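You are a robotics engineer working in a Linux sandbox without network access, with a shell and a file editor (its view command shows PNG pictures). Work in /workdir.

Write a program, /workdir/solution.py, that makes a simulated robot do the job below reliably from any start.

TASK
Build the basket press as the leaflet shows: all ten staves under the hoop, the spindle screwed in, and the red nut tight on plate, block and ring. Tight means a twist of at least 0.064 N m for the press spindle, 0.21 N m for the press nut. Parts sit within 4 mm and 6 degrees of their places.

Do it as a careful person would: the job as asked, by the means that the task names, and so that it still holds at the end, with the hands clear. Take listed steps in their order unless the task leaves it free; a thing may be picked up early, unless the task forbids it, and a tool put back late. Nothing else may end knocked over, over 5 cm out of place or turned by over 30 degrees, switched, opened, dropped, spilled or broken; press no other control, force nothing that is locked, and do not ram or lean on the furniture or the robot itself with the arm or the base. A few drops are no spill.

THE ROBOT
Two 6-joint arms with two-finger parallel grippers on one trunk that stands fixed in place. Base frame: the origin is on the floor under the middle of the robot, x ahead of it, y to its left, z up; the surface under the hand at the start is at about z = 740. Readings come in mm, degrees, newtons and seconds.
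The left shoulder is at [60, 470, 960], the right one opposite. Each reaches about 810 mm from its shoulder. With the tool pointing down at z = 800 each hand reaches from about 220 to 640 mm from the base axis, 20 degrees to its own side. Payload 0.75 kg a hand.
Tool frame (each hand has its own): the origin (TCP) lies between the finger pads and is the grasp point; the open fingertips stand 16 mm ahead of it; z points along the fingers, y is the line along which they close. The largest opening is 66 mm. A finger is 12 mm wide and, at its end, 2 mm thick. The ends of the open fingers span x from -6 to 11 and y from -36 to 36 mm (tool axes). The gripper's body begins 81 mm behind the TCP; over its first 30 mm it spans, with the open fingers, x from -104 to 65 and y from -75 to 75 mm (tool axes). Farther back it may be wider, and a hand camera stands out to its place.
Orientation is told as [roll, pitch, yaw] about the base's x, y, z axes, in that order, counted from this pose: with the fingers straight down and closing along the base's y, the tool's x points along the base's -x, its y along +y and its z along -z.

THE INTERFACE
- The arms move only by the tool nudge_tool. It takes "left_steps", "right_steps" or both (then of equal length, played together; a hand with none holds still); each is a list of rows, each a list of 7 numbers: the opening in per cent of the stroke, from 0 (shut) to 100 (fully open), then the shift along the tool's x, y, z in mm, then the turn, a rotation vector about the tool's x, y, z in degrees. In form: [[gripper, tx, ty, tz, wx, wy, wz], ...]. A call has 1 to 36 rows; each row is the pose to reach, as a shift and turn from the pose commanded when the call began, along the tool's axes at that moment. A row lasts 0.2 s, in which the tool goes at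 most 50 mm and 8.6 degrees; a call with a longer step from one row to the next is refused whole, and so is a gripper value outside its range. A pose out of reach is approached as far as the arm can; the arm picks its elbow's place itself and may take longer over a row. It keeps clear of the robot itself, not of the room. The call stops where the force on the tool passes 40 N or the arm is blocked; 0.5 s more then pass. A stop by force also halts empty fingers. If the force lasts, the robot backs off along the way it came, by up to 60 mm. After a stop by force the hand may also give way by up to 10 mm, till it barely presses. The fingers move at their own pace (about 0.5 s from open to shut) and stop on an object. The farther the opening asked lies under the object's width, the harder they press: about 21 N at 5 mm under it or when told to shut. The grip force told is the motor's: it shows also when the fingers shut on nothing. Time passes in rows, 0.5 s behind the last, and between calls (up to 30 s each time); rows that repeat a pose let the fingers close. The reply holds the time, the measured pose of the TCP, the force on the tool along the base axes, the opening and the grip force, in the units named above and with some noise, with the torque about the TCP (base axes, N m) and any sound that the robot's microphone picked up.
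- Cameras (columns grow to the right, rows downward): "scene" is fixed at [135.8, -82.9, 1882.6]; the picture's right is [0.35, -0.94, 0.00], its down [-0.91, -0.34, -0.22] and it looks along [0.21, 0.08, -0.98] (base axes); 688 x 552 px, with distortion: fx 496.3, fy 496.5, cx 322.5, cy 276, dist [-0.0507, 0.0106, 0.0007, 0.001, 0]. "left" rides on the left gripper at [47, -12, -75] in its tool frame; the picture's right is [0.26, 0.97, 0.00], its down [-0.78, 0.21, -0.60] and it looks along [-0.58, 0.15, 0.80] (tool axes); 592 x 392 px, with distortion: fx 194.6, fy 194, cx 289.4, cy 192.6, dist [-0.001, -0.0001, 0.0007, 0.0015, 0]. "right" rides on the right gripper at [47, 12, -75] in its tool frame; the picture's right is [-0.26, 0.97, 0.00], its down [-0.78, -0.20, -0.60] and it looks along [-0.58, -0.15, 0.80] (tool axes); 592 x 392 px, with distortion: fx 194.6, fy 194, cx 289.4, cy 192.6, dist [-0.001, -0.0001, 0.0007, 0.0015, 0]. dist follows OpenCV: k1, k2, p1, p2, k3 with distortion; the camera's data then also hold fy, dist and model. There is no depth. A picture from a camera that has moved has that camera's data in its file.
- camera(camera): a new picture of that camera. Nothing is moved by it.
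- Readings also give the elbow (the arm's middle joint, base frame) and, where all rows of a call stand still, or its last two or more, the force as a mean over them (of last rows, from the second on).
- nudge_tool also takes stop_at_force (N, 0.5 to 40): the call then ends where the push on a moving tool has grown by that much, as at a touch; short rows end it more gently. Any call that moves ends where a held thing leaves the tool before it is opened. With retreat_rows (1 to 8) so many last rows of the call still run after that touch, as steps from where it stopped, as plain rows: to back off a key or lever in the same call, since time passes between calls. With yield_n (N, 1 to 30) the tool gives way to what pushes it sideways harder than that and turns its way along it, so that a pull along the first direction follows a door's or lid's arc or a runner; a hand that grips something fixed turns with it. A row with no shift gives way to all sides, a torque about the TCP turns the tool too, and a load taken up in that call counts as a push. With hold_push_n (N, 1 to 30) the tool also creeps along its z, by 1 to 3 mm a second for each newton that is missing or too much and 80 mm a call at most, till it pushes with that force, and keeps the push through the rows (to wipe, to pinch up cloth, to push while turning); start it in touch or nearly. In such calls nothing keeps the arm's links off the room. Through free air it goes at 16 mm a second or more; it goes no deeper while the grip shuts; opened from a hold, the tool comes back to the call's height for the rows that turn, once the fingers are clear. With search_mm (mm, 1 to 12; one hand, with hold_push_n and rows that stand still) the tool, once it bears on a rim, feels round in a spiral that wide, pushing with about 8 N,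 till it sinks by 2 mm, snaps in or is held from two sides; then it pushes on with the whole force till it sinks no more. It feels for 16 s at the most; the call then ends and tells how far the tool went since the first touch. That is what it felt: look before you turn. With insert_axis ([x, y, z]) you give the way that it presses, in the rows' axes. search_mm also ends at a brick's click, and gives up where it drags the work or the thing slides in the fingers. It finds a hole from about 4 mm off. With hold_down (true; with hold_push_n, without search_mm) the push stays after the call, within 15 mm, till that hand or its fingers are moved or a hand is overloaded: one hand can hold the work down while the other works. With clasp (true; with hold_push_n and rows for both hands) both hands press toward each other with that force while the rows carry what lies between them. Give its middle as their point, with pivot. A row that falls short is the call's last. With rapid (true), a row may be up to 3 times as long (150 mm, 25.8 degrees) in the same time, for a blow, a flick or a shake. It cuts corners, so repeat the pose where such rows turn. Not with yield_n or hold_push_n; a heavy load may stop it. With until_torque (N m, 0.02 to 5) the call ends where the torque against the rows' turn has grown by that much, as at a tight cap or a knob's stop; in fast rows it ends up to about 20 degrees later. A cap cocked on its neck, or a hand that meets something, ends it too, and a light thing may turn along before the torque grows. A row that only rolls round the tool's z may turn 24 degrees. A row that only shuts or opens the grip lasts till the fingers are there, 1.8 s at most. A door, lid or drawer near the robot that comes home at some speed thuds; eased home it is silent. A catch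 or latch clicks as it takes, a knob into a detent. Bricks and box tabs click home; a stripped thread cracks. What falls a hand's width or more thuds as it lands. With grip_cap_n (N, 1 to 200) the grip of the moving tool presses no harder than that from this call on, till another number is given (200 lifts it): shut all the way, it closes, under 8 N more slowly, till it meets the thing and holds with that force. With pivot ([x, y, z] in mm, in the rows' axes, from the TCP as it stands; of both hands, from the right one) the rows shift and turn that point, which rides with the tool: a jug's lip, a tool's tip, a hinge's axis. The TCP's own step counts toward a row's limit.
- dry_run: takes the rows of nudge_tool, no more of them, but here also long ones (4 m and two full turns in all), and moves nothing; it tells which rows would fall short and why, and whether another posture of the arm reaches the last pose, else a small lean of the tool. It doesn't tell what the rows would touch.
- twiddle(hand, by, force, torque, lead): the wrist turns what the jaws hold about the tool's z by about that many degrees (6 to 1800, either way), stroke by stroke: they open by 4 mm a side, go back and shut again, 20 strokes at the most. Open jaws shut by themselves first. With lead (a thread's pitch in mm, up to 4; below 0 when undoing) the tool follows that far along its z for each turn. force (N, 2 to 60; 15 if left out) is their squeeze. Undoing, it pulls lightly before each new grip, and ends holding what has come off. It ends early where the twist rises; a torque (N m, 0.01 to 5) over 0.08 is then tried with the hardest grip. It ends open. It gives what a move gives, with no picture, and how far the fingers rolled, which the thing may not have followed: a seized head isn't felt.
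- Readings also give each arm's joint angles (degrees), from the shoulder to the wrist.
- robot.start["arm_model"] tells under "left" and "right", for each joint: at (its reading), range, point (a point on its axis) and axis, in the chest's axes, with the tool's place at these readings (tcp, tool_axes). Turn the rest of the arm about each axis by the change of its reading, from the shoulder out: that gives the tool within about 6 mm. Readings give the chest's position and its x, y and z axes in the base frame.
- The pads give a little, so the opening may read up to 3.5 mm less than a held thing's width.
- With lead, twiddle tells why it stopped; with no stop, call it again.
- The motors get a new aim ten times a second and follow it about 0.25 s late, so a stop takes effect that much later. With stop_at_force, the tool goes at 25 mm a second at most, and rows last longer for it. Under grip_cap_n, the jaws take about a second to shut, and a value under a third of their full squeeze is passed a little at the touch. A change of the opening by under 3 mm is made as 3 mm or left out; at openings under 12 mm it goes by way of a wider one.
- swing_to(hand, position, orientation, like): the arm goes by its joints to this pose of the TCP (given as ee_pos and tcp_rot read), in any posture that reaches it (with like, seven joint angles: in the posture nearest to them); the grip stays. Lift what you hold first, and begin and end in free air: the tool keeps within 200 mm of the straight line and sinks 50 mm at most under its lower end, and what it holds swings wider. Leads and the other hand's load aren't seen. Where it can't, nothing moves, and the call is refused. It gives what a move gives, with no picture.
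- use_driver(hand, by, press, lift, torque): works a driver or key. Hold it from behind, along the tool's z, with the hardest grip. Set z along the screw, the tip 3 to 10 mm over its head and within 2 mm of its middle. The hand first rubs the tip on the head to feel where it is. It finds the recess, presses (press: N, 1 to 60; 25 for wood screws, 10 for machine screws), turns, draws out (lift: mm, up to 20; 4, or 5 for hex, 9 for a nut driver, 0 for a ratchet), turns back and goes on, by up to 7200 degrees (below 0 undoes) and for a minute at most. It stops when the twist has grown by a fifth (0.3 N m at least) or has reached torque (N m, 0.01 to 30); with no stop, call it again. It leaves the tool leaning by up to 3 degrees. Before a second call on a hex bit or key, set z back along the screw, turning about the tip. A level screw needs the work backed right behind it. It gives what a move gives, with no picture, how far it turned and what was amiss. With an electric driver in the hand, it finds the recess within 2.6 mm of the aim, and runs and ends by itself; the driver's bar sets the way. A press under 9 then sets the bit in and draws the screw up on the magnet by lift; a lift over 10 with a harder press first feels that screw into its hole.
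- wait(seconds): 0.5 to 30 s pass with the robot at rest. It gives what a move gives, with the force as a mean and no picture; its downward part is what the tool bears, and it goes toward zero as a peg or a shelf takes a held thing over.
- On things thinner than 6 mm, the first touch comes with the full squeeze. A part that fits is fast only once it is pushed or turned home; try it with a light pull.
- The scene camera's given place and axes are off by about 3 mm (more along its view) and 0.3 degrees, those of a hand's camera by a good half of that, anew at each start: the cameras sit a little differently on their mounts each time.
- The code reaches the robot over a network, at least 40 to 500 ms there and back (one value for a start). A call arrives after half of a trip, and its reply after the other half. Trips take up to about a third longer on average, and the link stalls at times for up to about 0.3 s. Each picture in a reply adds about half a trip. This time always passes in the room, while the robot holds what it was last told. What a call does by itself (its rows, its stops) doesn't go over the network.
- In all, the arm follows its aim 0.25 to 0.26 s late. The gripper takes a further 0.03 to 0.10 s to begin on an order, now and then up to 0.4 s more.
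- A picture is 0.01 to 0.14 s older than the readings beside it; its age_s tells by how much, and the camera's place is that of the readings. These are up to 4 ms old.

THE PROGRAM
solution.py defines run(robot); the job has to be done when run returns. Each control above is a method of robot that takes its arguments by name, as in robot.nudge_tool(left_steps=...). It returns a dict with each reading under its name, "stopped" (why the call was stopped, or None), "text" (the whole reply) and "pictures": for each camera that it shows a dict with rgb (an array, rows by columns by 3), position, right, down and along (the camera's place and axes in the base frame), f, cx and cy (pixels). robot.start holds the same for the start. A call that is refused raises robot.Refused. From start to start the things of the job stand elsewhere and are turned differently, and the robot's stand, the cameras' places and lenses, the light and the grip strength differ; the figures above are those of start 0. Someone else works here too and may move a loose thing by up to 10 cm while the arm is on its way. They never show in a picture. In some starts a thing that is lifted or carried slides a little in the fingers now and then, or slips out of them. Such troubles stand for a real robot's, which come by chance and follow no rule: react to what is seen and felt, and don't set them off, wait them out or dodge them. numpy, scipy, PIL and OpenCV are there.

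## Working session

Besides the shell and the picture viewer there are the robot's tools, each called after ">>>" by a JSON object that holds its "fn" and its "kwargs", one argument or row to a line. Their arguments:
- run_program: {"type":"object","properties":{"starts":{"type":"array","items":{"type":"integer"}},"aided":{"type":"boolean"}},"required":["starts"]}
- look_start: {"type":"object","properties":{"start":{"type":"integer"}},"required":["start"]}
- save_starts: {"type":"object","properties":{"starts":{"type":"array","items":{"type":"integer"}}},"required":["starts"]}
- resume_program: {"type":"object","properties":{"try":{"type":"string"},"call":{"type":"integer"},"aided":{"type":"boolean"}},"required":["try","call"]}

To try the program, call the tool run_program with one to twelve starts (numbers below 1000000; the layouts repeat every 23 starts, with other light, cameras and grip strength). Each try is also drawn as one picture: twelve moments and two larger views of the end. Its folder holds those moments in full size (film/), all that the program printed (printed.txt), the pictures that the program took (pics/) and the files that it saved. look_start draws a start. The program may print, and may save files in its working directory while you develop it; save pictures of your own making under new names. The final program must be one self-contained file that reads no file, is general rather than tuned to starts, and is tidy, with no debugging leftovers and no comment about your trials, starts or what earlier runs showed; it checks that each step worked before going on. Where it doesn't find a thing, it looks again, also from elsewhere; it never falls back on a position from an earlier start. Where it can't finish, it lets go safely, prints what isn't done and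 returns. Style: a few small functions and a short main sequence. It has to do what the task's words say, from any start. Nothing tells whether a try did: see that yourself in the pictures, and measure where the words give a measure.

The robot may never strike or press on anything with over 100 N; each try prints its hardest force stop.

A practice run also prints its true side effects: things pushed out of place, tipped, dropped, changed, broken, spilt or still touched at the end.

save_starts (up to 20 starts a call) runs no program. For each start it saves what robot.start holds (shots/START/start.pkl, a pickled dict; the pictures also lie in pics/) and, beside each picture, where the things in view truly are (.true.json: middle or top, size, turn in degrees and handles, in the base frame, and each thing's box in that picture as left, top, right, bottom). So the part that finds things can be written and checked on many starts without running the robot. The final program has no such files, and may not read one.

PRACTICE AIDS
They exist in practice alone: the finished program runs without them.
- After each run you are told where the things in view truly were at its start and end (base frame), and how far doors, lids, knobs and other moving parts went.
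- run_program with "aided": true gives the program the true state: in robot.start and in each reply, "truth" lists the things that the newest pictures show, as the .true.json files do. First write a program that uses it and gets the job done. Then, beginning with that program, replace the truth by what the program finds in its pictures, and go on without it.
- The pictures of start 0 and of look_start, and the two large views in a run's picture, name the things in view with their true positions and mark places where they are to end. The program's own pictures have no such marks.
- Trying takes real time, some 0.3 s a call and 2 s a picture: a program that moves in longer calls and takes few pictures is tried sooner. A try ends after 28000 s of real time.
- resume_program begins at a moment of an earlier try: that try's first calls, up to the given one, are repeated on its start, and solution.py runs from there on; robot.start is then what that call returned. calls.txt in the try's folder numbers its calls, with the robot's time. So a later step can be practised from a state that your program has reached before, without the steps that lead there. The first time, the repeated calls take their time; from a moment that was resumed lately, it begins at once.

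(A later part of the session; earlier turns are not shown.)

```bash
cd /workdir; cat src/a_geometry.py src/b_models.py src/d_robot.py
```

```text
"""Builds the basket press: ten staves, hoop, spindle, plate, block, ring and nut.

Every part has a small solid model. A Kalman filter fits the models' edges to the
pictures and so learns both where things are and how each arm errs. A planner picks
hand, grip and path against the same models. Units: mm, radians, newtons.
"""
from collections import defaultdict, namedtuple
from contextlib import suppress
from functools import lru_cache
from itertools import islice, pairwise, product

import cv2
import numpy as np
from numpy import cos, pi, radians, sin
from numpy.linalg import norm
from scipy.fft import fft2, ifft2
from scipy.ndimage import gaussian_filter
from scipy.optimize import least_squares
from scipy.spatial import ConvexHull
from scipy.spatial.transform import Rotation

# ---------------------------------------------------------------- poses and kinematics

UP = np.array([0, 0, 1.])
DOWNWARD = np.diag([-1., 1, -1])
SHOULDER = {'left': np.array([60., 470, 960]), 'right': np.array([60., -470, 960])}
JOINT_SIGN = {'left': np.array([-1., 1, 1, -1, 1, -1]), 'right': np.ones(6)}
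JOINT_AXIS = [2, 1, 1, 2, 1, 2]
JOINT_OFFSET = [(0, 0, 0), (0, 0, 0), (59.55, 0, 300), (0, 0, 200), (0, 0, 100), (0, 0, 105)]
JOINT_LOW, JOINT_HIGH = radians([-120, -80, 26, -150, 10, -162]), radians([120, 67, 160, 150, 120, 162])
HAND_LENGTH = 199.75


def rot(axis, angle):
    c, s = cos(angle), sin(angle)
    return np.array([[[1, 0, 0], [0, c, -s], [0, s, c]], [[c, 0, s], [0, 1, 0], [-s, 0, c]],
                     [[c, -s, 0], [s, c, 0], [0, 0, 1]]][axis], float)


def pose(R=None, p=(0, 0, 0)):
    T = np.eye(4)
    T[:3, 3] = p
    if R is not None:
        T[:3, :3] = R
    return T


def flat(x, y, z, yaw=0.):
    return pose(rot(2, yaw), (x, y, z))


def twist(x):
    return pose(cv2.Rodrigues(np.array(x[3:], float))[0], x[:3])


def inv(T):
    return pose(T[:3, :3].T, -T[:3, :3].T @ T[:3, 3])


def tf(T, points):
    return np.asarray(points) @ T[:3, :3].T + T[:3, 3]


def shifted(T, by):
    return pose(T[:3, :3], T[:3, 3] + by)


def rotvec(R):
    return Rotation.from_matrix(R).as_rotvec()


def unit(v):
    return v / norm(v)


def heading(v):
    return np.arctan2(v[1], v[0])


def blend(A, B, s):
    turn = twist(np.r_[0, 0, 0, s * rotvec(A[:3, :3].T @ B[:3, :3])])
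    return shifted(A @ turn, s * (B[:3, 3] - A[:3, 3]))


def leaning(azimuth, tilt, roll=0.):
    """Tool axes for fingers that lean by tilt from straight down toward azimuth."""
    return rot(2, azimuth) @ rot(1, -tilt) @ DOWNWARD @ rot(2, roll)


def frames(side, q):
    """The six joint frames and, last, the tool frame."""
    out = [pose(p=SHOULDER[side])]
    for axis, offset, angle in zip(JOINT_AXIS, JOINT_OFFSET, q):
        out.append(out[-1] @ pose(rot(axis, angle), offset))
    return out[1:] + [out[-1] @ pose(p=(0, 0, HAND_LENGTH - 105))]


def fk(side, q):
    return frames(side, q)[-1]


def jacobian(side, q, point=None):
    chain = frames(side, q)
    point = chain[-1][:3, 3] if point is None else point
    axes = np.array([f[:3, a] for f, a in zip(chain, JOINT_AXIS)])
    return np.c_[np.cross(axes, point - np.array([f[:3, 3] for f in chain[:6]])), axes].T


def ik(side, T):
    """Joint angles for a tool pose, with elbow up and wrist bent forward; None if out of reach."""
    wrist = T[:3, 3] - HAND_LENGTH * T[:3, 2] - SHOULDER[side]
    upper, kink = norm(JOINT_OFFSET[2]), np.arctan2(JOINT_OFFSET[2][0], 300)
    c = (wrist @ wrist - upper ** 2 - 300 ** 2) / (600 * upper)
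    if abs(c) > 1:
        return None
    bend = np.arccos(c)
    lift = np.arctan2(norm(wrist[:2]), wrist[2]) - np.arctan2(300 * sin(bend), upper + 300 * c) - kink
    M = (rot(2, heading(wrist)) @ rot(1, lift + bend + kink)).T @ T[:3, :3]
    return np.array([heading(wrist), lift, bend + kink, heading(M[:, 2]), np.arccos(np.clip(M[2, 2], -1, 1)),
                     np.arctan2(M[2, 1], -M[2, 0])])


def gravity_load(side, q):
    """The torque of the arm's weight on each joint, in units of hand weight times metres."""
    chain = frames(side, q)
    elbow, wrist, hand, load = chain[2][:3, 3], chain[4][:3, 3], tf(chain[5], (-21, 0, 0)), np.zeros(6)
    for joints, centre, mass in ((2, elbow, .87), (4, wrist, 1.73), (6, hand, 1)):
        for j in range(joints):
            lever, axis = centre - chain[j][:3, 3], chain[j][:3, JOINT_AXIS[j]]
            load[j] += mass * (lever[0] * axis[1] - lever[1] * axis[0]) / 1000
    return load


# ---------------------------------------------------------------- solids

def line_points(a, b, spacing):
    return np.linspace(a, b, int(norm(np.subtract(b, a)) / spacing) + 2)


def circle_points(radius, z, n):
    a = np.linspace(0, 2 * pi, n + 1)
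    return np.c_[radius * cos(a), radius * sin(a), np.full(n + 1, z)]


class Hull:
    """A convex solid. Its edges are polylines that may show in a picture."""

    def __init__(self, corners, edges=()):
        hull = ConvexHull(corners)
        self.planes, self.lines = np.unique(hull.equations.round(5), axis=0), list(edges)
        ends = [hull.points[np.intersect1d(hull.simplices[i], hull.simplices[j])]
                for i, around in enumerate(hull.neighbors) for j in around
                if i < j and hull.equations[i, :3] @ hull.equations[j, :3] < .9999]
        self.cloud = np.vstack([line_points(a, b, 5) for a, b in ends])

    def distance(self, points):
        return (points @ self.planes[:, :3].T + self.planes[:, 3]).max(1)

    def hides(self, eye, points, pad):
        rate = (points - eye) @ self.planes[:, :3].T + 1e-9
        t = (pad - self.planes[:, :3] @ eye - self.planes[:, 3]) / rate
        return np.where(rate < 0, t, 0).max(1).clip(0) < np.where(rate > 0, t, 1).min(1).clip(None, 1)

    def edges(self, eye):
        return self.lines


def box(xs, ys, zs, bevel=None, T=np.eye(4)):
    """A box; with a bevel given, its edges are looked for in pictures, that far inside."""
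    edges = []
    if bevel is not None:
        inner = tf(T, list(product(*[(a + bevel, b - bevel) for a, b in (xs, ys, zs)])))
        edges = [inner[[i, i + step]] for step in (1, 2, 4) for i in range(8) if not i & step]
    return Hull(tf(T, list(product(xs, ys, zs))), edges)


class Tube:
    """A cylinder along the z of T, with a bore. Rims are its circles (radius, z) that show."""

    def __init__(self, radius, bottom, top, bore=0., rims=None, sides=True, T=np.eye(4)):
        self.radius, self.bottom, self.top, self.bore, self.sides = radius, bottom, top, bore, sides
        self.T, self.back = T, inv(T)
        radii = [radius, bore] if bore else [radius]
        self.rims = list(product(radii, (bottom, top))) if rims is None else rims
        levels = np.linspace(bottom, top, int((top - bottom) / 12) + 2)
        self.cloud = tf(T, np.vstack([circle_points(r, z, int(r) + 6) for r in radii for z in levels]))

    def distance(self, points):
        x, y, z = tf(self.back, points).T
        r = np.hypot(x, y)
        return np.max([r - self.radius, (self.bore or -1e3) - r, z - self.top, self.bottom - z], axis=0)

    def hides(self, eye, points, pad):
        eye = tf(self.back, eye)
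        d = tf(self.back, points) - eye + 1e-9
        a, b = (d[:, :2] ** 2).sum(1), d[:, :2] @ eye[:2]
        root = np.sqrt((b * b - a * (eye[:2] @ eye[:2] - (self.radius + pad) ** 2)).clip(0))
        low, high = np.sort([(z - eye[2]) / d[:, 2] for z in (self.bottom - pad, self.top + pad)], axis=0)
        t0, t1 = np.maximum(low, (-b - root) / a).clip(0), np.minimum(high, (-b + root) / a).clip(None, 1)
        widest = np.maximum(*[norm(eye[:2] + t[:, None] * d[:, :2], axis=1) for t in (t0, t1)])
        return (t0 < t1) & (widest > self.bore - pad)

    def edges(self, eye):
        eye = tf(self.back, eye)
        lines = [circle_points(r, z, 72) for r, z in self.rims]
        if self.sides and norm(eye[:2]) > self.radius:
            spread = np.arccos(self.radius / norm(eye[:2]))
            for a in heading(eye) + np.array([spread, -spread]):
                lines.append([(self.radius * cos(a), self.radius * sin(a), z) for z in (self.bottom, self.top)])
        return [tf(self.T, line) for line in lines]


class Body:
    """Solids that move as one."""

    def __init__(self, *solids):
        self.solids = solids
        self.cloud = np.vstack([s.cloud for s in solids])
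        self.low, self.high = self.cloud.min(0), self.cloud.max(0)
        self.middle, self.radius = (self.low + self.high) / 2, norm(self.high - self.low) / 2

    def distance(self, points, limit):
        points = points[((points > self.low - limit) & (points < self.high + limit)).all(1)]
        return min(limit, *(s.distance(points).min() for s in self.solids)) if len(points) else limit
# ---------------------------------------------------------------- the parts (origin: middle of the foot)

TABLE = 740.
FLOOR, COLLAR = 42., 60.          # heights above the table of the base's floor and of its pocket mouths
POCKETS = [flat(0, 0, 0, radians(a)) @ flat(56.6, 0, FLOOR, pi / 2) for a in range(0, 360, 36)]
SLOTS = [flat(x, y, 10) for y in (-40, 40) for x in (-84, -42, 0, 42, 84)]


def outline(xs, ys, z, T=np.eye(4)):
    corners = tf(T, [(xs[0], ys[0], z), (xs[1], ys[0], z), (xs[1], ys[1], z), (xs[0], ys[1], z)])
    return [corners[[i - 1, i]] for i in range(4)]


def base_body():
    marks = outline((-85.5, -72.1), (-27.9, 27.9), FLOOR)
    for pocket in POCKETS:
        marks += outline((-15.07, 15.07), (-6.45, 6.45), COLLAR - FLOOR, pocket)
    return Body(Tube(92, 0, FLOOR, rims=[(5, FLOOR)], sides=False),
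                Tube(100, 30, 58.5, 94.2, rims=[(100, 58.5), (94.2, 58.5)], sides=False),
                Tube(69, FLOOR, COLLAR, 47.5, rims=[], sides=False),
                Hull(list(product((-118, -90), (-5, 5), (33, 51))), marks),
                *[box((85, 110), (-13, 13), (0, 10), T=flat(0, 0, 0, radians(a))) for a in (0, 120, 240)])


def rack_body():
    dividers = [[(x + d, y - 5.8, 28), (x + d, y + 5.8, 28)]
                for x, d, y in product((-63, -21, 21, 63), (-6, 6), (-40, 40))]
    return Body(Hull(list(product((-112, 112), (-65, 65), (0, 9))), dividers), box((-112, 112), (-65, 65), (0, 10), 0),
                *[box((-107.5, 107.5), (y - 4.1, y + 4.1), (10, 28), 0) for y in (-50, -30, 30, 50)])


def stave_body():
    loops = [outline((-14 + d, 14 - d), (-5 + d, 5 - d), z) for d, z in ((2.3, 0), (.15, 2.8), (.15, 97.2), (2.3, 100))]
    uprights = [np.array([low[0], high[0]]) for low, high in zip(loops[1], loops[2])]
    return Body(Hull(np.vstack(sum(loops, [])), sum(loops, uprights)))


def nut_body():
    across = pose(rot(1, pi / 2), (0, 0, 17.5))
    wings = [Tube(5, a, b, rims=[], T=across) for a, b in ((-40, -15), (15, 40))]
    balls = [Tube(7.3, a, b, rims=[], sides=False, T=across) for a, b in ((-53, -39), (39, 53))]
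    return Body(Tube(15, 0, 26, 7, rims=[(14.7, .3), (15, 24.5), (13.6, 26), (7, 26)]), *wings, *balls)


def leaflet_body(left=208):
    face = np.array([(0, left, 0), (0, -208, 0), (145, -208, 265), (145, left, 265)])
    return Body(Hull(np.r_[face, face * (0, 1, 0) + (200, 0, 0)], [face[[i - 1, i]] for i in range(4)]))


BODIES = {
    'base': base_body(),
    'leaflet': leaflet_body(),
    'rack': rack_body(),
    'stave': stave_body(),
    'hoop': Body(Tube(68.2, 0, 19, 64.5, rims=[(68.1, 0), (68.1, 19)]),
                 Tube(68.2, 15, 19, 52.4, rims=[(52.4, 19)], sides=False)),
    'holder': Body(box((-31.5, 31.5), (-31.5, 31.5), (0, 6), 0),
                   Tube(19.5, 6, 40, 8.5, rims=[(19.5, 6), (19.5, 40), (8.5, 40)])),
    'spindle': Body(Tube(4, 0, 9, rims=[(4, 0)]), Tube(6.85, 9, 72, rims=[(6.85, 9)]), Tube(6.6, 72, 142, rims=[]),
                    Tube(5, 142, 146, rims=[(4.5, 146)], sides=False)),
    'plate': Body(Tube(46, 0, 12, 7.5, rims=[(46, 0), (46, 12)]),
                  Tube(20.8, 12, 88, 7.5, rims=[(20.8, 12), (20.8, 86), (18.8, 88), (7.3, 88)])),
    'block': Body(Tube(26, 0, 22, 7.6, rims=[(25.6, .3), (25.4, 21.6), (8.3, 21.6)])),
    'ring': Body(Tube(18, 0, 10, 7.8, rims=[(17.8, .2), (17.6, 9.8), (9.8, 10), (7.8, 1)])),
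    'nut': nut_body(),
}

# ---------------------------------------------------------------- the robot's shape

PAD, TIP = (-4, 10), 16           # the ends of the fingers along the tool's x and z
FINGER = np.array([*product(PAD, (0, 2.5), [TIP + .5]), (21, 2, -38), (21, 19, -38),
                   *product((-23, 24), (2, 26), [-57])])
PALM = Body(box((-28, 28), (-78, 78), (-102, -69)), box((-109, -25), (-27, 27), (-135, -77)),
            box((25, 69), (-34, 34), (-108, -68)), box((-32, 32), (-40, 40), (-225, -100)))
FOREARM = Body(box((-32, 32), (-36, 36), (-20, 300)))
UPPER_ARM = Body(box((-35, 75), (-45, 45), (0, 330)))
STAND = Body(box((0, 178), (-600, 600), (TABLE, 838))), np.eye(4)


@lru_cache(None)
def fingers(opening):
    knuckle = np.array(list(product((-25, 29), (2, 27), (-70, -48))))
    return Body(*[Hull((part + (0, opening / 2, 0)) * (1, s, 1)) for part in (FINGER, knuckle) for s in (1, -1)])


def arm_bodies(side, q, opening, tool=None):
    chain = frames(side, q)
    tool = chain[-1] if tool is None else tool
    return [(fingers(round(opening)), tool), (PALM, tool), (FOREARM, chain[2]), (UPPER_ARM, chain[1])]
# ---------------------------------------------------------------- the robot

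OPEN, EMPTY = 66., 4.             # the widest opening, and one that holds nothing


class Trouble(Exception):
    """A step did not go as planned."""


def sag(side, q):
    """How far each joint hangs off its command, and the half width of its friction band around that."""
    middle = radians(gravity_load(side, q) * [0, .79, .52, 4.3, 3.3, 8])
    return middle, radians([.16, .27, .38, .18, .3, .18]) + [0, .5 * abs(middle[1]), 0, 0, 0, 0]


class Arm:
    """Commands one arm so that its soft joints come to rest at the readings that are wanted."""

    def __init__(self, cell, side):
        self.cell, self.side, self.held, self.opening = cell, side, None, OPEN
        start = cell.robot.start
        self.link = Linkage(cell.belief, side, np.zeros(6))
        self.read(start)
        self.mount = inv(self.told(start)) @ camera_pose(start['pictures'][side])
        self.camera = Frame(cell.belief)
        self.camera.put(self.mount, (1, 1, 1.5, .12, .12, .12), self.link)
        self.guess_aim()

    @property
    def q(self):
        return self.link.q

    def told(self, reply):
        turn = Rotation.from_euler('xyz', reply[self.side + '_tcp_rot'], degrees=True)
        return pose(turn.as_matrix() @ DOWNWARD, reply[self.side + '_ee_pos'])

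    def read(self, reply):
        """Takes in the readings; the tool's pose sharpens the rounded joint angles."""
        q = radians(np.delete(reply[self.side + '_joint angles'], 2)) * JOINT_SIGN[self.side]
        T, F = self.told(reply), fk(self.side, q)
        weight = np.r_[[1 / 130] * 3, 1, 1, 1]
        A, miss = jacobian(self.side, q) * weight[:, None], np.r_[T[:3, 3] - F[:3, 3], rotvec(T[:3, :3] @ F[:3, :3].T)]
        self.link.note(q + np.linalg.solve(A.T @ A + np.eye(6), A.T @ (miss * weight)))
        self.width, self.force = reply[self.side + '_gripper_width'], np.array(reply[self.side + '_contact_force'])
        self.torque = reply[self.side + '_wrist_torque']

    def guess_aim(self):
        self.aim, self.play = self.q - sag(self.side, self.q)[0], np.zeros(6)

    def send(self, poses):
        """Commands these poses in turn."""
        for i in range(0, len(poses), 36):
            rows = [inv(fk(self.side, self.aim)) @ T for T in poses[i:i + 36]]
            rows = [[self.opening / OPEN * 100, *T[:3, 3].tolist(), *np.degrees(rotvec(T[:3, :3])).round(5).tolist()]
                    for T in rows]
            reply = self.cell.nudge(self.side, rows)
            self.aim = ik(self.side, poses[i + len(rows) - 1])
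            if self.aim is None or reply['stopped'] or 'out of reach' in reply['text']:
                self.guess_aim()
            if self.held and self.width < EMPTY:
                raise Trouble(f'the {self.held.kind} slipped from the fingers')
            if reply['stopped']:
                raise Trouble(reply['stopped'])

    def grip(self, opening):
        self.opening = min(opening, OPEN)
        self.send([fk(self.side, self.aim)] * 3)

    def shift(self, by):
        """Shifts the command alone, to take back a push."""
        if norm(by) > 2:
            self.send([shifted(fk(self.side, self.aim), by)])

    def follow(self, path):
        """Passes these joint readings, each joint led by its friction in the way that it moves."""
        before, play, poses = self.q, self.play, [fk(self.side, self.aim)]
        for last, q in zip([before, *path], path):
            middle, band = sag(self.side, q)
            play = np.clip(play + 10 * (q - last), -band, band)
            A, B = poses[-1], fk(self.side, q - middle + play)
            n = int(max(norm(B[:3, 3] - A[:3, 3]) / 45, norm(rotvec(A[:3, :3].T @ B[:3, :3])) / .14)) + 1
            poses += [blend(A, B, (i + 1) / n) for i in range(n)]
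        self.send(poses[1:])
        self.play = np.where(abs(self.q - before) > .008, play, np.clip(self.aim + middle - self.q, -band, band))

    def trace(self, poses):
        """Takes the tool through these true poses."""
        path = [self.link.nearest(T) for T in poses]
        if any(q is None for q in path):
            raise Trouble(f'a place is out of the {self.side} arm\'s reach')
        self.follow(path)

    def line(self, T, step=10):
        A = self.link.pose()
        n = int(max(norm(T[:3, 3] - A[:3, 3]) / step, norm(rotvec(A[:3, :3].T @ T[:3, :3])) / .06)) + 1
        self.trace([blend(A, T, (i + 1) / n) for i in range(n)])

    def slide(self, point, shift):
        """Moves a point that rides with the hand by a small shift, without turning the command."""
        before, aim, play, rng = self.q, self.aim, self.play, np.random.default_rng(0)
        effect = jacobian(self.side, before, point)[:3]
        cause, band = np.linalg.inv(jacobian(self.side, aim))[:, :3], sag(self.side, before)[1]
        poses, gone = [fk(self.side, aim)], np.zeros(3)
        for move in np.linspace(gone, shift, int(norm(shift) / 3) + 3)[1:]:
            best = want = move - gone
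            for spread in (6, 3, 1.5, .7, .3, .1):
                shifts = np.r_[[best, 0 * best], best + rng.normal(size=(300, 3)) * spread]
                led = shifts @ cause.T + play
                result = (led - np.clip(led, -band, band)) @ effect.T
                i = ((((result - want) * [1, 1, .4]) ** 2).sum(1) + .002 * ((shifts - want) ** 2).sum(1)).argmin()
                best = shifts[i]
            gone, play = gone + result[i], np.clip(led[i], -band, band)
            poses.append(shifted(poses[-1], best))
        self.send(poses[1:])
        moved, led = self.q - before, self.aim - aim
        self.play = np.where((abs(moved) > .0015) & (moved * led > 0), np.sign(moved) * band,
                             np.clip(self.play + led - moved, -band, band))

    def settle(self, point, goal, tolerance=.5):
        """Brings a point, given in the tool's frame, to the goal, going by the readings."""
        for _ in range(3):
            at = tf(self.link.pose(), point)
            if norm((goal - at) * [1, 1, .4]) > tolerance:
                self.slide(at, goal - at)


class Cell:
    """The robot, the things on its table, and what is known about them."""

    def __init__(self, robot):
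        self.robot, self.belief, self.things, self.fitted, self.fences = robot, Belief(), [], [], []
        self.arms = [Arm(self, side) for side in SHOULDER]
        self.overhead = Frame(self.belief)
        self.overhead.put(camera_pose(robot.start['pictures']['scene']), (2.5, 2.5, 5, .25, .25, .25))
        self.work, self.failed_grips, self.rng = None, [], np.random.default_rng(0)
        for kind in ('base', 'leaflet', 'rack', 'hoop', 'plate', 'nut', 'holder', 'block', 'ring'):
            self.add(kind)
        for slot in SLOTS:
            self.add('stave', self.the('rack'), slot, 18)
        self.add('spindle', self.the('holder'), flat(0, 0, 6), 34)

    def other(self, arm):
        return self.arms[arm is self.arms[0]]

    def add(self, kind, parent=None, local=NOWHERE, depth=0.):
        """A new thing: far away until it is found, or in its place in a parent."""
        thing = Thing(self.belief, kind)
        thing.put(local, np.multiply(IN_SEAT[kind], .5), parent)
        thing.depth = depth
        self.things.append(thing)

    def every(self, kind):
        return [thing for thing in self.things if thing.kind == kind]

    def the(self, kind):
        return self.every(kind)[0]

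    def kit(self, thing):
        return [thing] + [t for t in self.things if t.parent is thing]

    def standing(self):
        return [t for t in self.things if not isinstance(t.parent, Linkage)]

    def landmarks(self):
        return [t for t in self.standing() if t.kind != 'leaflet']

    def nudge(self, side, rows):
        try:
            reply = self.robot.nudge_tool(**{side + '_steps': rows})
        except self.robot.Refused as refusal:
            raise Trouble(f'a move was refused: {refusal}') from refusal
        for arm in self.arms:
            arm.read(reply)
        return reply

    def view(self, arm=None, picture=None):
        """A new picture from that arm's camera, or from the scene camera."""
        if picture is None:
            name = arm.side if arm else 'scene'
            picture = self.robot.camera(camera=name)['pictures'][name]
            q = ik(arm.side, camera_pose(picture) @ inv(arm.mount)) if arm else None
            if q is not None and abs(q - arm.q).max() < .1:
                arm.link.note(q)
        stances = {each.link: (each.q, each.width) for each in self.arms}
        return View(picture, arm.camera if arm else self.overhead, self.things, stances)
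```

```bash
cd /workdir; cat src/g_handle.py src/g_install.py
```

```text
# ---------------------------------------------------------------- picking and placing

RIM = circle_points(12, 0, 6)
OFFER = Seat(None, flat(380, 0, 840), {radians(a): 0 for a in (-90, -75, 75, 90)}, 0, (0,))      # held out in the air
OFFSETS = np.array([(0, 0), (0, 0), (1.5, 0), (-.8, 1.3), (-.8, -1.3)])


def shows(views, things):
    """How many pieces of the things' edges lie in these pictures."""
    return sum(len(view.edgelets(things)[0]) for view in views) if things else 0


def sight(cell, eyes, anchor, without=None):
    """New pictures, fitted to the anchor and its parts, and to all else if little of that shows.

    Returns them and the share of the edges found.
    """
    views, loose = [cell.view(eye) for eye in eyes], [eye.link for eye in eyes]
    kit = [t for t in cell.kit(anchor) if t is not without] if anchor else []
    others, count = [t for t in cell.landmarks() if t not in kit and t is not without], shows(views, kit)
    if count < 60 + 40 * (kit[:1] != [cell.the('base')]) and shows(views, others) > 30:
        refit(views, others, loose)
    if not kit or anchor.kind == 'base' and count < 25:
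        return views, 1
    return views, refit(views, kit, loose + [anchor] * (anchor.kind != 'base'))


def watch(cell, arm, eyes, anchor=None):
    """Finds out anew how the held part lies in the fingers and over the anchor."""
    thing, (views, share) = arm.held, sight(cell, eyes, anchor)
    if share < SEEN:
        raise Trouble(f'the place for the {thing.kind} is not where it was')
    shiny = thing.kind == 'spindle'               # the near camera cannot tell the distance of shiny steel
    first, second = (views[1:], []) if shiny else (views[:1], views[1:])
    thing.loosen(.3 * shiny)
    if first and refit(first, [thing], [thing]) < SEEN and shows(first, [thing]) >= 25 * shiny:
        hanging = inv(thing.pivot) @ thing.local()
        swings = [thing.pivot @ pose(rot(1, radians(a))) @ hanging for a in (0, 20, -20, 40, -40)]
        if guess(first, thing, [(T, np.multiply(IN_HAND, 7), arm.link, thing.pivot) for T in swings]) < SEEN - .1:
            raise Trouble(f'the {thing.kind} has shifted in the fingers')
    if second:
        thing.loosen(1)
        refit(second, [thing], [])


def turned(A, B):
    return norm(rotvec(A[:3, :3].T @ B[:3, :3]))


def reach_for(cell, arm, thing, tool, opening):
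    """Sets the open fingers at the pose tool in the thing's frame, looking on the way that it is still there."""
    if not cell.other(arm).held:
        park(cell, cell.other(arm))
    leave(cell, arm)
    arm.grip(opening)
    back, space = approach(cell, arm, thing.pose() @ tool, 45), Space(cell, arm)
    postures = {length: arm.link.solve(shifted(thing.pose() @ tool, length * back)) for length in range(8, 45, 4)}
    back *= next((length for length, q in postures.items() if q is not None and space.gap(q, opening) > 6.5), 45)
    for look in range(3):
        if sight(cell, [arm], thing.parent if isinstance(thing.parent, Thing) else thing)[1] < SEEN:
            raise Trouble(f'the {thing.kind} is not where it was')
        if not look or turned(arm.link.pose(), thing.pose() @ tool) > radians(2.5) and look < 2:
            arm.line(shifted(thing.pose() @ tool, back))
        else:
            break
    for share in (1, .5, 0):
        arm.settle(np.zeros(3), (thing.pose() @ tool)[:3, 3] + share * back, 1.3 if share else .8)


def close_on(arm, grip, name):
    arm.grip(0)
    if abs(arm.width - grip.width + 1) > 3.5:
        raise Trouble(f'the fingers missed the {name}')


def pick(cell, arm, grip, thing, tool):
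    """Takes the thing from where it stands, or from the other hand, with the tool at that pose in its frame."""
    other, support, doubt = cell.other(arm), thing.parent, 1 if thing.upright() else 3
    reach_for(cell, arm, thing, tool, grip.spread)
    miss = inv(arm.link.pose()) @ thing.pose() @ tool
    close_on(arm, grip, thing.kind)
    say('  gripped', arm.width, 'miss', miss[:3, 3], np.degrees(rotvec(miss[:3, :3])))  #dbg
    squared = twist([miss[0, 3], 0, miss[2, 3], 0, rotvec(miss[:3, :3])[1], 0])
    thing.put(squared @ inv(grip.tool), np.multiply(IN_HAND, doubt), arm.link, pose(p=(3, 0, 8)))
    arm.held, thing.grip = thing, grip
    if other.held:
        other.held = None
        other.grip(grip.spread + 10)
        park(cell, other)
    elif support and support.kind != 'base':
        support.loosen(.3)
    arm.settle(np.zeros(3), arm.link.pose()[:3, 3] + (thing.depth + 10) * UP, 3)
    thing.depth = 0
    leave(cell, arm)
    refit([cell.view(arm)], [thing], [thing])
    say('  in hand', err(thing.local() @ grip.tool, np.eye(4)), truth(cell, thing))  #dbg


def align(cell, arm, seat, angle, offset, eyes):
    """Brings the held part square over the seat, its foot a little above the mouth."""
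    thing = arm.held
    swivels = thing.kind == 'spindle'             # a touch at its foot turns it in the fingers
    for look in range(5):
        if not look or turned(thing.pose(), seat.pose(0, angle)) > radians(2) and look < 3:
            arm.line(seat.pose(seat.mouth + 7 + 6 * swivels, angle) @ inv(thing.local()))
        watch(cell, arm, eyes, seat.parent)
        if swivels and seat.sweep and turned(thing.local(), inv(thing.grip.tool)) > radians(8):
            raise Trouble('the spindle has turned in the fingers')
        goal = tf(seat.pose(seat.mouth + 5), (*offset, 0))
        miss = norm((goal - thing.pose()[:3, 3]) * [1, 1, .3])
        say('  align', err(thing.pose(), seat.pose(seat.mouth + 5, angle)), truth(cell, thing))  #dbg
        arm.settle(thing.local()[:3, 3], goal)
        if miss < 2.5 and (look > 1 or turned(thing.pose(), seat.pose(0, angle)) < radians(2)):
            return


def descend(arm, goal, mouth):
    """Lowers the held part's foot to the goal, or till it bears on something. Returns the way asked for in vain."""
    foot, owed, sunk = arm.held.local()[:3, 3], 0., 0.
    at = tf(arm.link.pose(), foot)
    while owed < (9 if sunk < 2 else 20) and at[2] > goal[2] + .5 and arm.force[2] < 20:
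        across = (goal - at)[:2] * (at[2] > mouth + 1 + min(owed, 2))
        step = min(at[2] - goal[2] + 1, 1 if norm(across) > 1.2 else 5 if at[2] > mouth - 12 else 12)
        arm.slide(at, np.r_[across, -step])
        before, at = at, tf(arm.link.pose(), foot)
        sunk = before[2] - at[2]
        owed = max(owed * (sunk < max(.6 * step, 2)) + step - sunk, 0)
        say('  down', at - goal, '%.1f' % owed, arm.force)  #dbg
    return owed


def wiggle(arm, seat, angle, drop):
    """Rocks a part that sticks on its way in. Returns the way asked for in vain, downward."""
    thing, height = arm.held, seat.height(arm.held)
    aim = max(height - 10, drop - 2)
    poses = [seat.pose(aim, angle + radians(a)) for a in (0, 1.5, 3, 1, -1, -3, -1, 1, 2, 0, 0)]
    if thing.kind == 'hoop' and height > seat.mouth - 4:      # circling catches the staves that lean outward
        poses = [shifted(poses[0], by) for by in circle_points(4, 0, 16)] + poses[-2:]
    arm.trace([T @ inv(thing.local()) for T in poses])
    say('  wiggled', err(arm.held.pose(), seat.pose(0, angle)), arm.force, truth(arm.cell, thing))  #dbg
    return max(seat.height(thing) - aim, 0)


def push_in(cell, arm, seat, angle, drop, offset, eyes):
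    """Works the held part down for as long as it goes. Returns whether it is far enough in to be let go."""
    thing = arm.held
    for _ in range(8):
        owed = descend(arm, tf(seat.pose(drop), (*offset, -2 * (drop == 0))), seat.pose(seat.mouth)[2, 3])
        height = seat.height(thing)
        if height > drop + 4:
            owed = wiggle(arm, seat, angle, drop)
        if not drop + 4 < seat.height(thing) < height - 5:
            break
    arm.link.loosen(3)
    watch(cell, arm, eyes, seat.parent)
    height = seat.height(thing)
    say('  height %.1f owed %.1f' % (height, owed), truth(cell, thing))  #dbg
    arm.shift(.7 * owed * UP)
    return height < max(drop + 3.5, min(seat.mouth - (5.5 if any(offset) else 8), drop + 25))


def start_thread(cell, arm, seat, angle, drop, offset, eyes):
    """Turns the held part into its thread. Returns whether it then holds against a pull."""
    hand = inv(arm.held.local())
    with suppress(Trouble):                       # a thread may take with a jolt that stops the arm
        descend(arm, tf(seat.pose(drop), (*offset, -2)), seat.pose(seat.mouth)[2, 3])
    arm.trace([seat.pose(-5, a) @ hand for a in np.linspace(angle, angle - seat.sweep, 10)[1:]])
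    at = arm.link.pose()[:3, 3]
    arm.slide(at, 22 * UP)
    risen = arm.link.pose()[2, 3] - at[2]
    holds = risen < 12 and arm.force[2] < -7
    say('  pulled', arm.link.pose()[:3, 3] - at, arm.force, truth(arm.cell, arm.held))  #dbg
    if holds:
        arm.shift(.7 * (risen - 22) * UP)
    return holds


def lower(cell, arm, seat, angle, drop, eyes):
    """Lets the held part down into the seat, trying beside the first place if it won't go in."""
    thing = arm.held
    for offset in OFFSETS * (2 if thing.kind == 'hoop' else 1):
        align(cell, arm, seat, angle, offset, eyes)
        if (start_thread if seat.sweep else push_in)(cell, arm, seat, angle, drop, offset, eyes):
            return
        arm.slide(thing.pose()[:3, 3], max(seat.mouth + 7 - seat.height(thing), 0) * UP)
        thing.loosen(1)
    raise Trouble(f'the {thing.kind} does not go into its place')


def confirm(cell, thing, seat, angle, eyes):
    """Makes sure in new pictures that the thing is down on the seat."""
    there, play = seat.local @ flat(0, 0, 0, angle), IN_SEAT[thing.kind] if seat.parent else ON_TABLE
    sigma = np.add(play, (0, 0, 0, 1.5 * (thing.kind == 'stave'), 0, 10 * (thing.kind == 'nut')))
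    thing.put(there, sigma, seat.parent)
    views = sight(cell, eyes, seat.parent, thing)[0]
    share = guess(views, thing, [(there, sigma + (0, 0, z, 0, 0, 0), seat.parent) for z in (0, 6)], 1)
    share = share if share > SEEN else refit(views, [thing], [thing])
    say('  placed', err(thing.pose(), seat.pose(0, angle)), truth(cell, thing))  #dbg
    if share < SEEN or not seat.under(thing):
        raise Trouble(f'the {thing.kind} is not in its place')
    thing.put(shifted(thing.local(), (there - thing.local())[2, 3] * UP), play, seat.parent)


def best_end(cell, arm, seat, tool=None):
    """The best way to bring the held part to the seat, as it lies in the fingers now or with the tool as given."""
    grip = arm.held.grip._replace(tool=inv(arm.held.local()) if tool is None else tool)
    return roomiest(Space(cell, arm, loaded=False), grip, rated(arm, gives(seat, grip)), np.inf)


def show(cell, arm):
    """Holds the part out in the open for the other hand's camera, which sees how it leans."""
    end = best_end(cell, arm, OFFER._replace(angles=evenly(24)))
    if end.poses:
        travel(cell, arm, arm.link.solve(end.poses[0]))
        arm.held.loosen(2)
        watch(cell, arm, [arm] + post(cell, cell.other(arm), [arm.held]))
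        say('  shown', err(arm.held.local() @ arm.held.grip.tool, np.eye(4)), truth(cell, arm.held))  #dbg
        park(cell, cell.other(arm))


def place(cell, arm, seat, planned=None):
    """Puts the held part on the seat, lets go, and checks that it stands there."""
    thing, other, eyes = arm.held, cell.other(arm), [arm]
    planned = best_end(cell, arm, seat).choice or planned
    if planned is None:
        raise Trouble(f'no room to put the {thing.kind} down')
    angle, drop = planned

    def tool(height, turn=0.):
        return seat.pose(height, angle - turn) @ inv(thing.local())

    approach(cell, arm, tool(seat.mouth + HOVER), 12)
    views = sight(cell, eyes, seat.parent)[0]
    if refit(views, [thing], [thing] * (thing.kind != 'spindle')) < SEEN - .1 and thing.kind == 'spindle':
        raise Trouble('the spindle has shifted in the fingers')
    if thing.kind != 'stave' or not views[0].in_sight(tf(seat.pose(seat.mouth), RIM), views[0].eye(), []).all():
        arm.line(tool(seat.mouth + HOVER))
        postures = [arm.link.solve(T) for T in (tool(drop), tool(drop, seat.sweep), tool(drop + 50, seat.sweep))]
        eyes += post(cell, other, [thing, seat.parent or thing], [arm.q] + [q for q in postures if q is not None])
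    lower(cell, arm, seat, angle, drop, eyes)
    if thing.kind == 'hoop':
        arm.settle(thing.local()[:3, 3], seat.pose(seat.height(thing))[:3, 3])
    arm.grip(thing.grip.spread)
    arm.held, thing.depth = None, seat.mouth
    thing.put(seat.local @ flat(0, 0, 0, angle - seat.sweep), IN_SEAT[thing.kind], seat.parent)
    leave(cell, arm)
    for neighbour in cell.fitted:
        neighbour.loosen(1 if thing.kind == 'hoop' else .3)
    confirm(cell, thing, seat, angle - seat.sweep, eyes)
# ---------------------------------------------------------------- getting a part to its seat

class Ghost(namedtuple('Ghost', 'kind depth T')):
    """A part as it would stand somewhere."""

    def pose(self):
        return self.T


Work = namedtuple('Work', 'thing seat')


def pocket(cell, k):
    return Seat(cell.the('base'), POCKETS[k], evenly(2), 18, (0, 5, 9))


def table_spots(cell, kind):
    spots = [flat(x, y, TABLE) for y in (0, 70, -70, 140, -140, 250, -250) for x in (360, 300, 420)]
    return [Seat(None, T, evenly(24), 0, (1,)) for T in spots
            if all(t.body.distance(tf(inv(t.pose()) @ T, BODIES[kind].cloud), 30) > 25 for t in cell.standing())]


def stopovers(cell, kind):
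    """Free places where a part can stand for a while."""
    if kind == 'spindle':
        return [Seat(cell.the('holder'), flat(0, 0, 6), evenly(24), 34, (0, 8))]
    if kind == 'stave':
        seats = [Seat(cell.the('rack'), S, evenly(2), 18, (0, 5, 9)) for S in SLOTS]
        seats += [pocket(cell, k) for k in range(5 if len(cell.fitted) < 5 else 10)]
        staves = [t for t in cell.standing() if t.kind == kind]
        return [seat for seat in seats if not any(
            seat.under(t) or t.body.distance(tf(inv(t.pose()) @ seat.pose(), t.body.cloud), 2) <= 1 for t in staves)]
    return table_spots(cell, kind)


def usable_grips(cell, things, arms):
    """The grips worth trying on these things; those that have just failed cost more."""
    kind = things[0].kind
    grips = GRIPS[kind]
    if not all(thing.upright() for thing in things):
        grips = [g for g in grips + FALLEN_GRIPS.get(kind, []) if choose(cell, things, None, [g], arms).arm]
    return [g._replace(cost=g.cost + 6 * sum(g.tool is failed.tool for failed in cell.failed_grips)) for g in grips]


def next_move(cell, things, seat):
    """A plan for one of the things, and where it ends: on the seat or, if that is too awkward, half way."""
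    kind, arms = things[0].kind, [arm for arm in cell.arms if not arm.held]
    grips = usable_grips(cell, things, arms)
    plan, end = choose(cell, things, seat, grips, arms), seat
    ideal = choose(cell, [], seat, GRIPS[kind], arms) if plan.cost > 12 else plan
    least = plan.cost - 10
    if grips and len(arms) == 2 and ideal.cost < least:
        if kind == 'spindle':
            low = PASSING_GRIPS if things[0].upright() else [grip for grip in grips if grip.tool[2, 3] < 75]
            first, holder = choose(cell, things, OFFER, low, [cell.other(ideal.arm)]), stopovers(cell, kind)[0]
            if first.cost < least:
                return first, OFFER
            first = plan if things[0].upright() else choose(cell, things, holder, grips, arms)
            return (first, holder) if first.cost < least else (plan, seat)
        for stop in islice(stopovers(cell, kind), 12):
            second = choose(cell, [Ghost(kind, stop.mouth, stop.pose())], seat, GRIPS[kind], arms)
            first = choose(cell, things, stop, grips, arms) if second.cost < least else second
            if max(first.cost, second.cost) < least:
                plan, end, least = first, stop, max(first.cost, second.cost) - 2
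    return plan, end


def first_move(cell, things, seat):
    """As next_move, but a fallen part that is hard to get at is first pushed into the open."""
    plan, end = next_move(cell, things, seat)
    for _ in range(3):
        if plan.cost < 30 or not any(shove(cell, thing, seat) for thing in things):
            break
        plan, end = next_move(cell, things, seat)
    return plan, end


def plan_move(cell, things, seat):
    """The next move toward the seat; a part that has gone astray comes first if it can be got at."""
    astray = [t for t in things if t.parent in (None, cell.the('base'))]
    groups = (astray, 0), ([t for t in things if t not in astray], 25)
    moves = [(*first_move(cell, group, seat), wait) for group, wait in groups if group]
    moves = [move for move in moves if move[0].arm]
    if not moves:
        cell.work = Work((astray or things)[0], seat)
        raise Trouble(f'neither hand can bring the {things[0].kind} to its place')
    return min(moves, key=lambda move: move[0].cost + move[2])[:2]


def install(cell, kind, seat):
    """Brings a part of that kind onto the seat, unless one stands there."""
    things = [t for t in cell.every(kind) if t not in cell.fitted]
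    for _ in range(5):
        for thing in (t for t in things if t.parent is seat.parent and seat.under(t)):
            cell.fitted.append(thing)
            cell.work, cell.failed_grips = None, []
            return
        plan, end = plan_move(cell, things, seat)
        say('plan', kind, describe(plan), 'to', 'seat' if end is seat else end.pose()[:3, 3], now(cell))  #dbg
        (thing, tool), arm = plan.take.choice, plan.arm
        things, cell.work, unsure = [thing], Work(thing, end), kind == 'spindle' or not thing.upright()
        cell.failed_grips.append(plan.grip)
        pick(cell, arm, plan.grip, thing, tool)
        if end is OFFER:
            travel(cell, arm, arm.link.solve(plan.give.poses[0]))
        else:
            if unsure:
                show(cell, arm)
            place(cell, arm, end, plan.give.choice)
        cell.failed_grips.pop()
    raise Trouble(f'the {kind} is not in its place')
```

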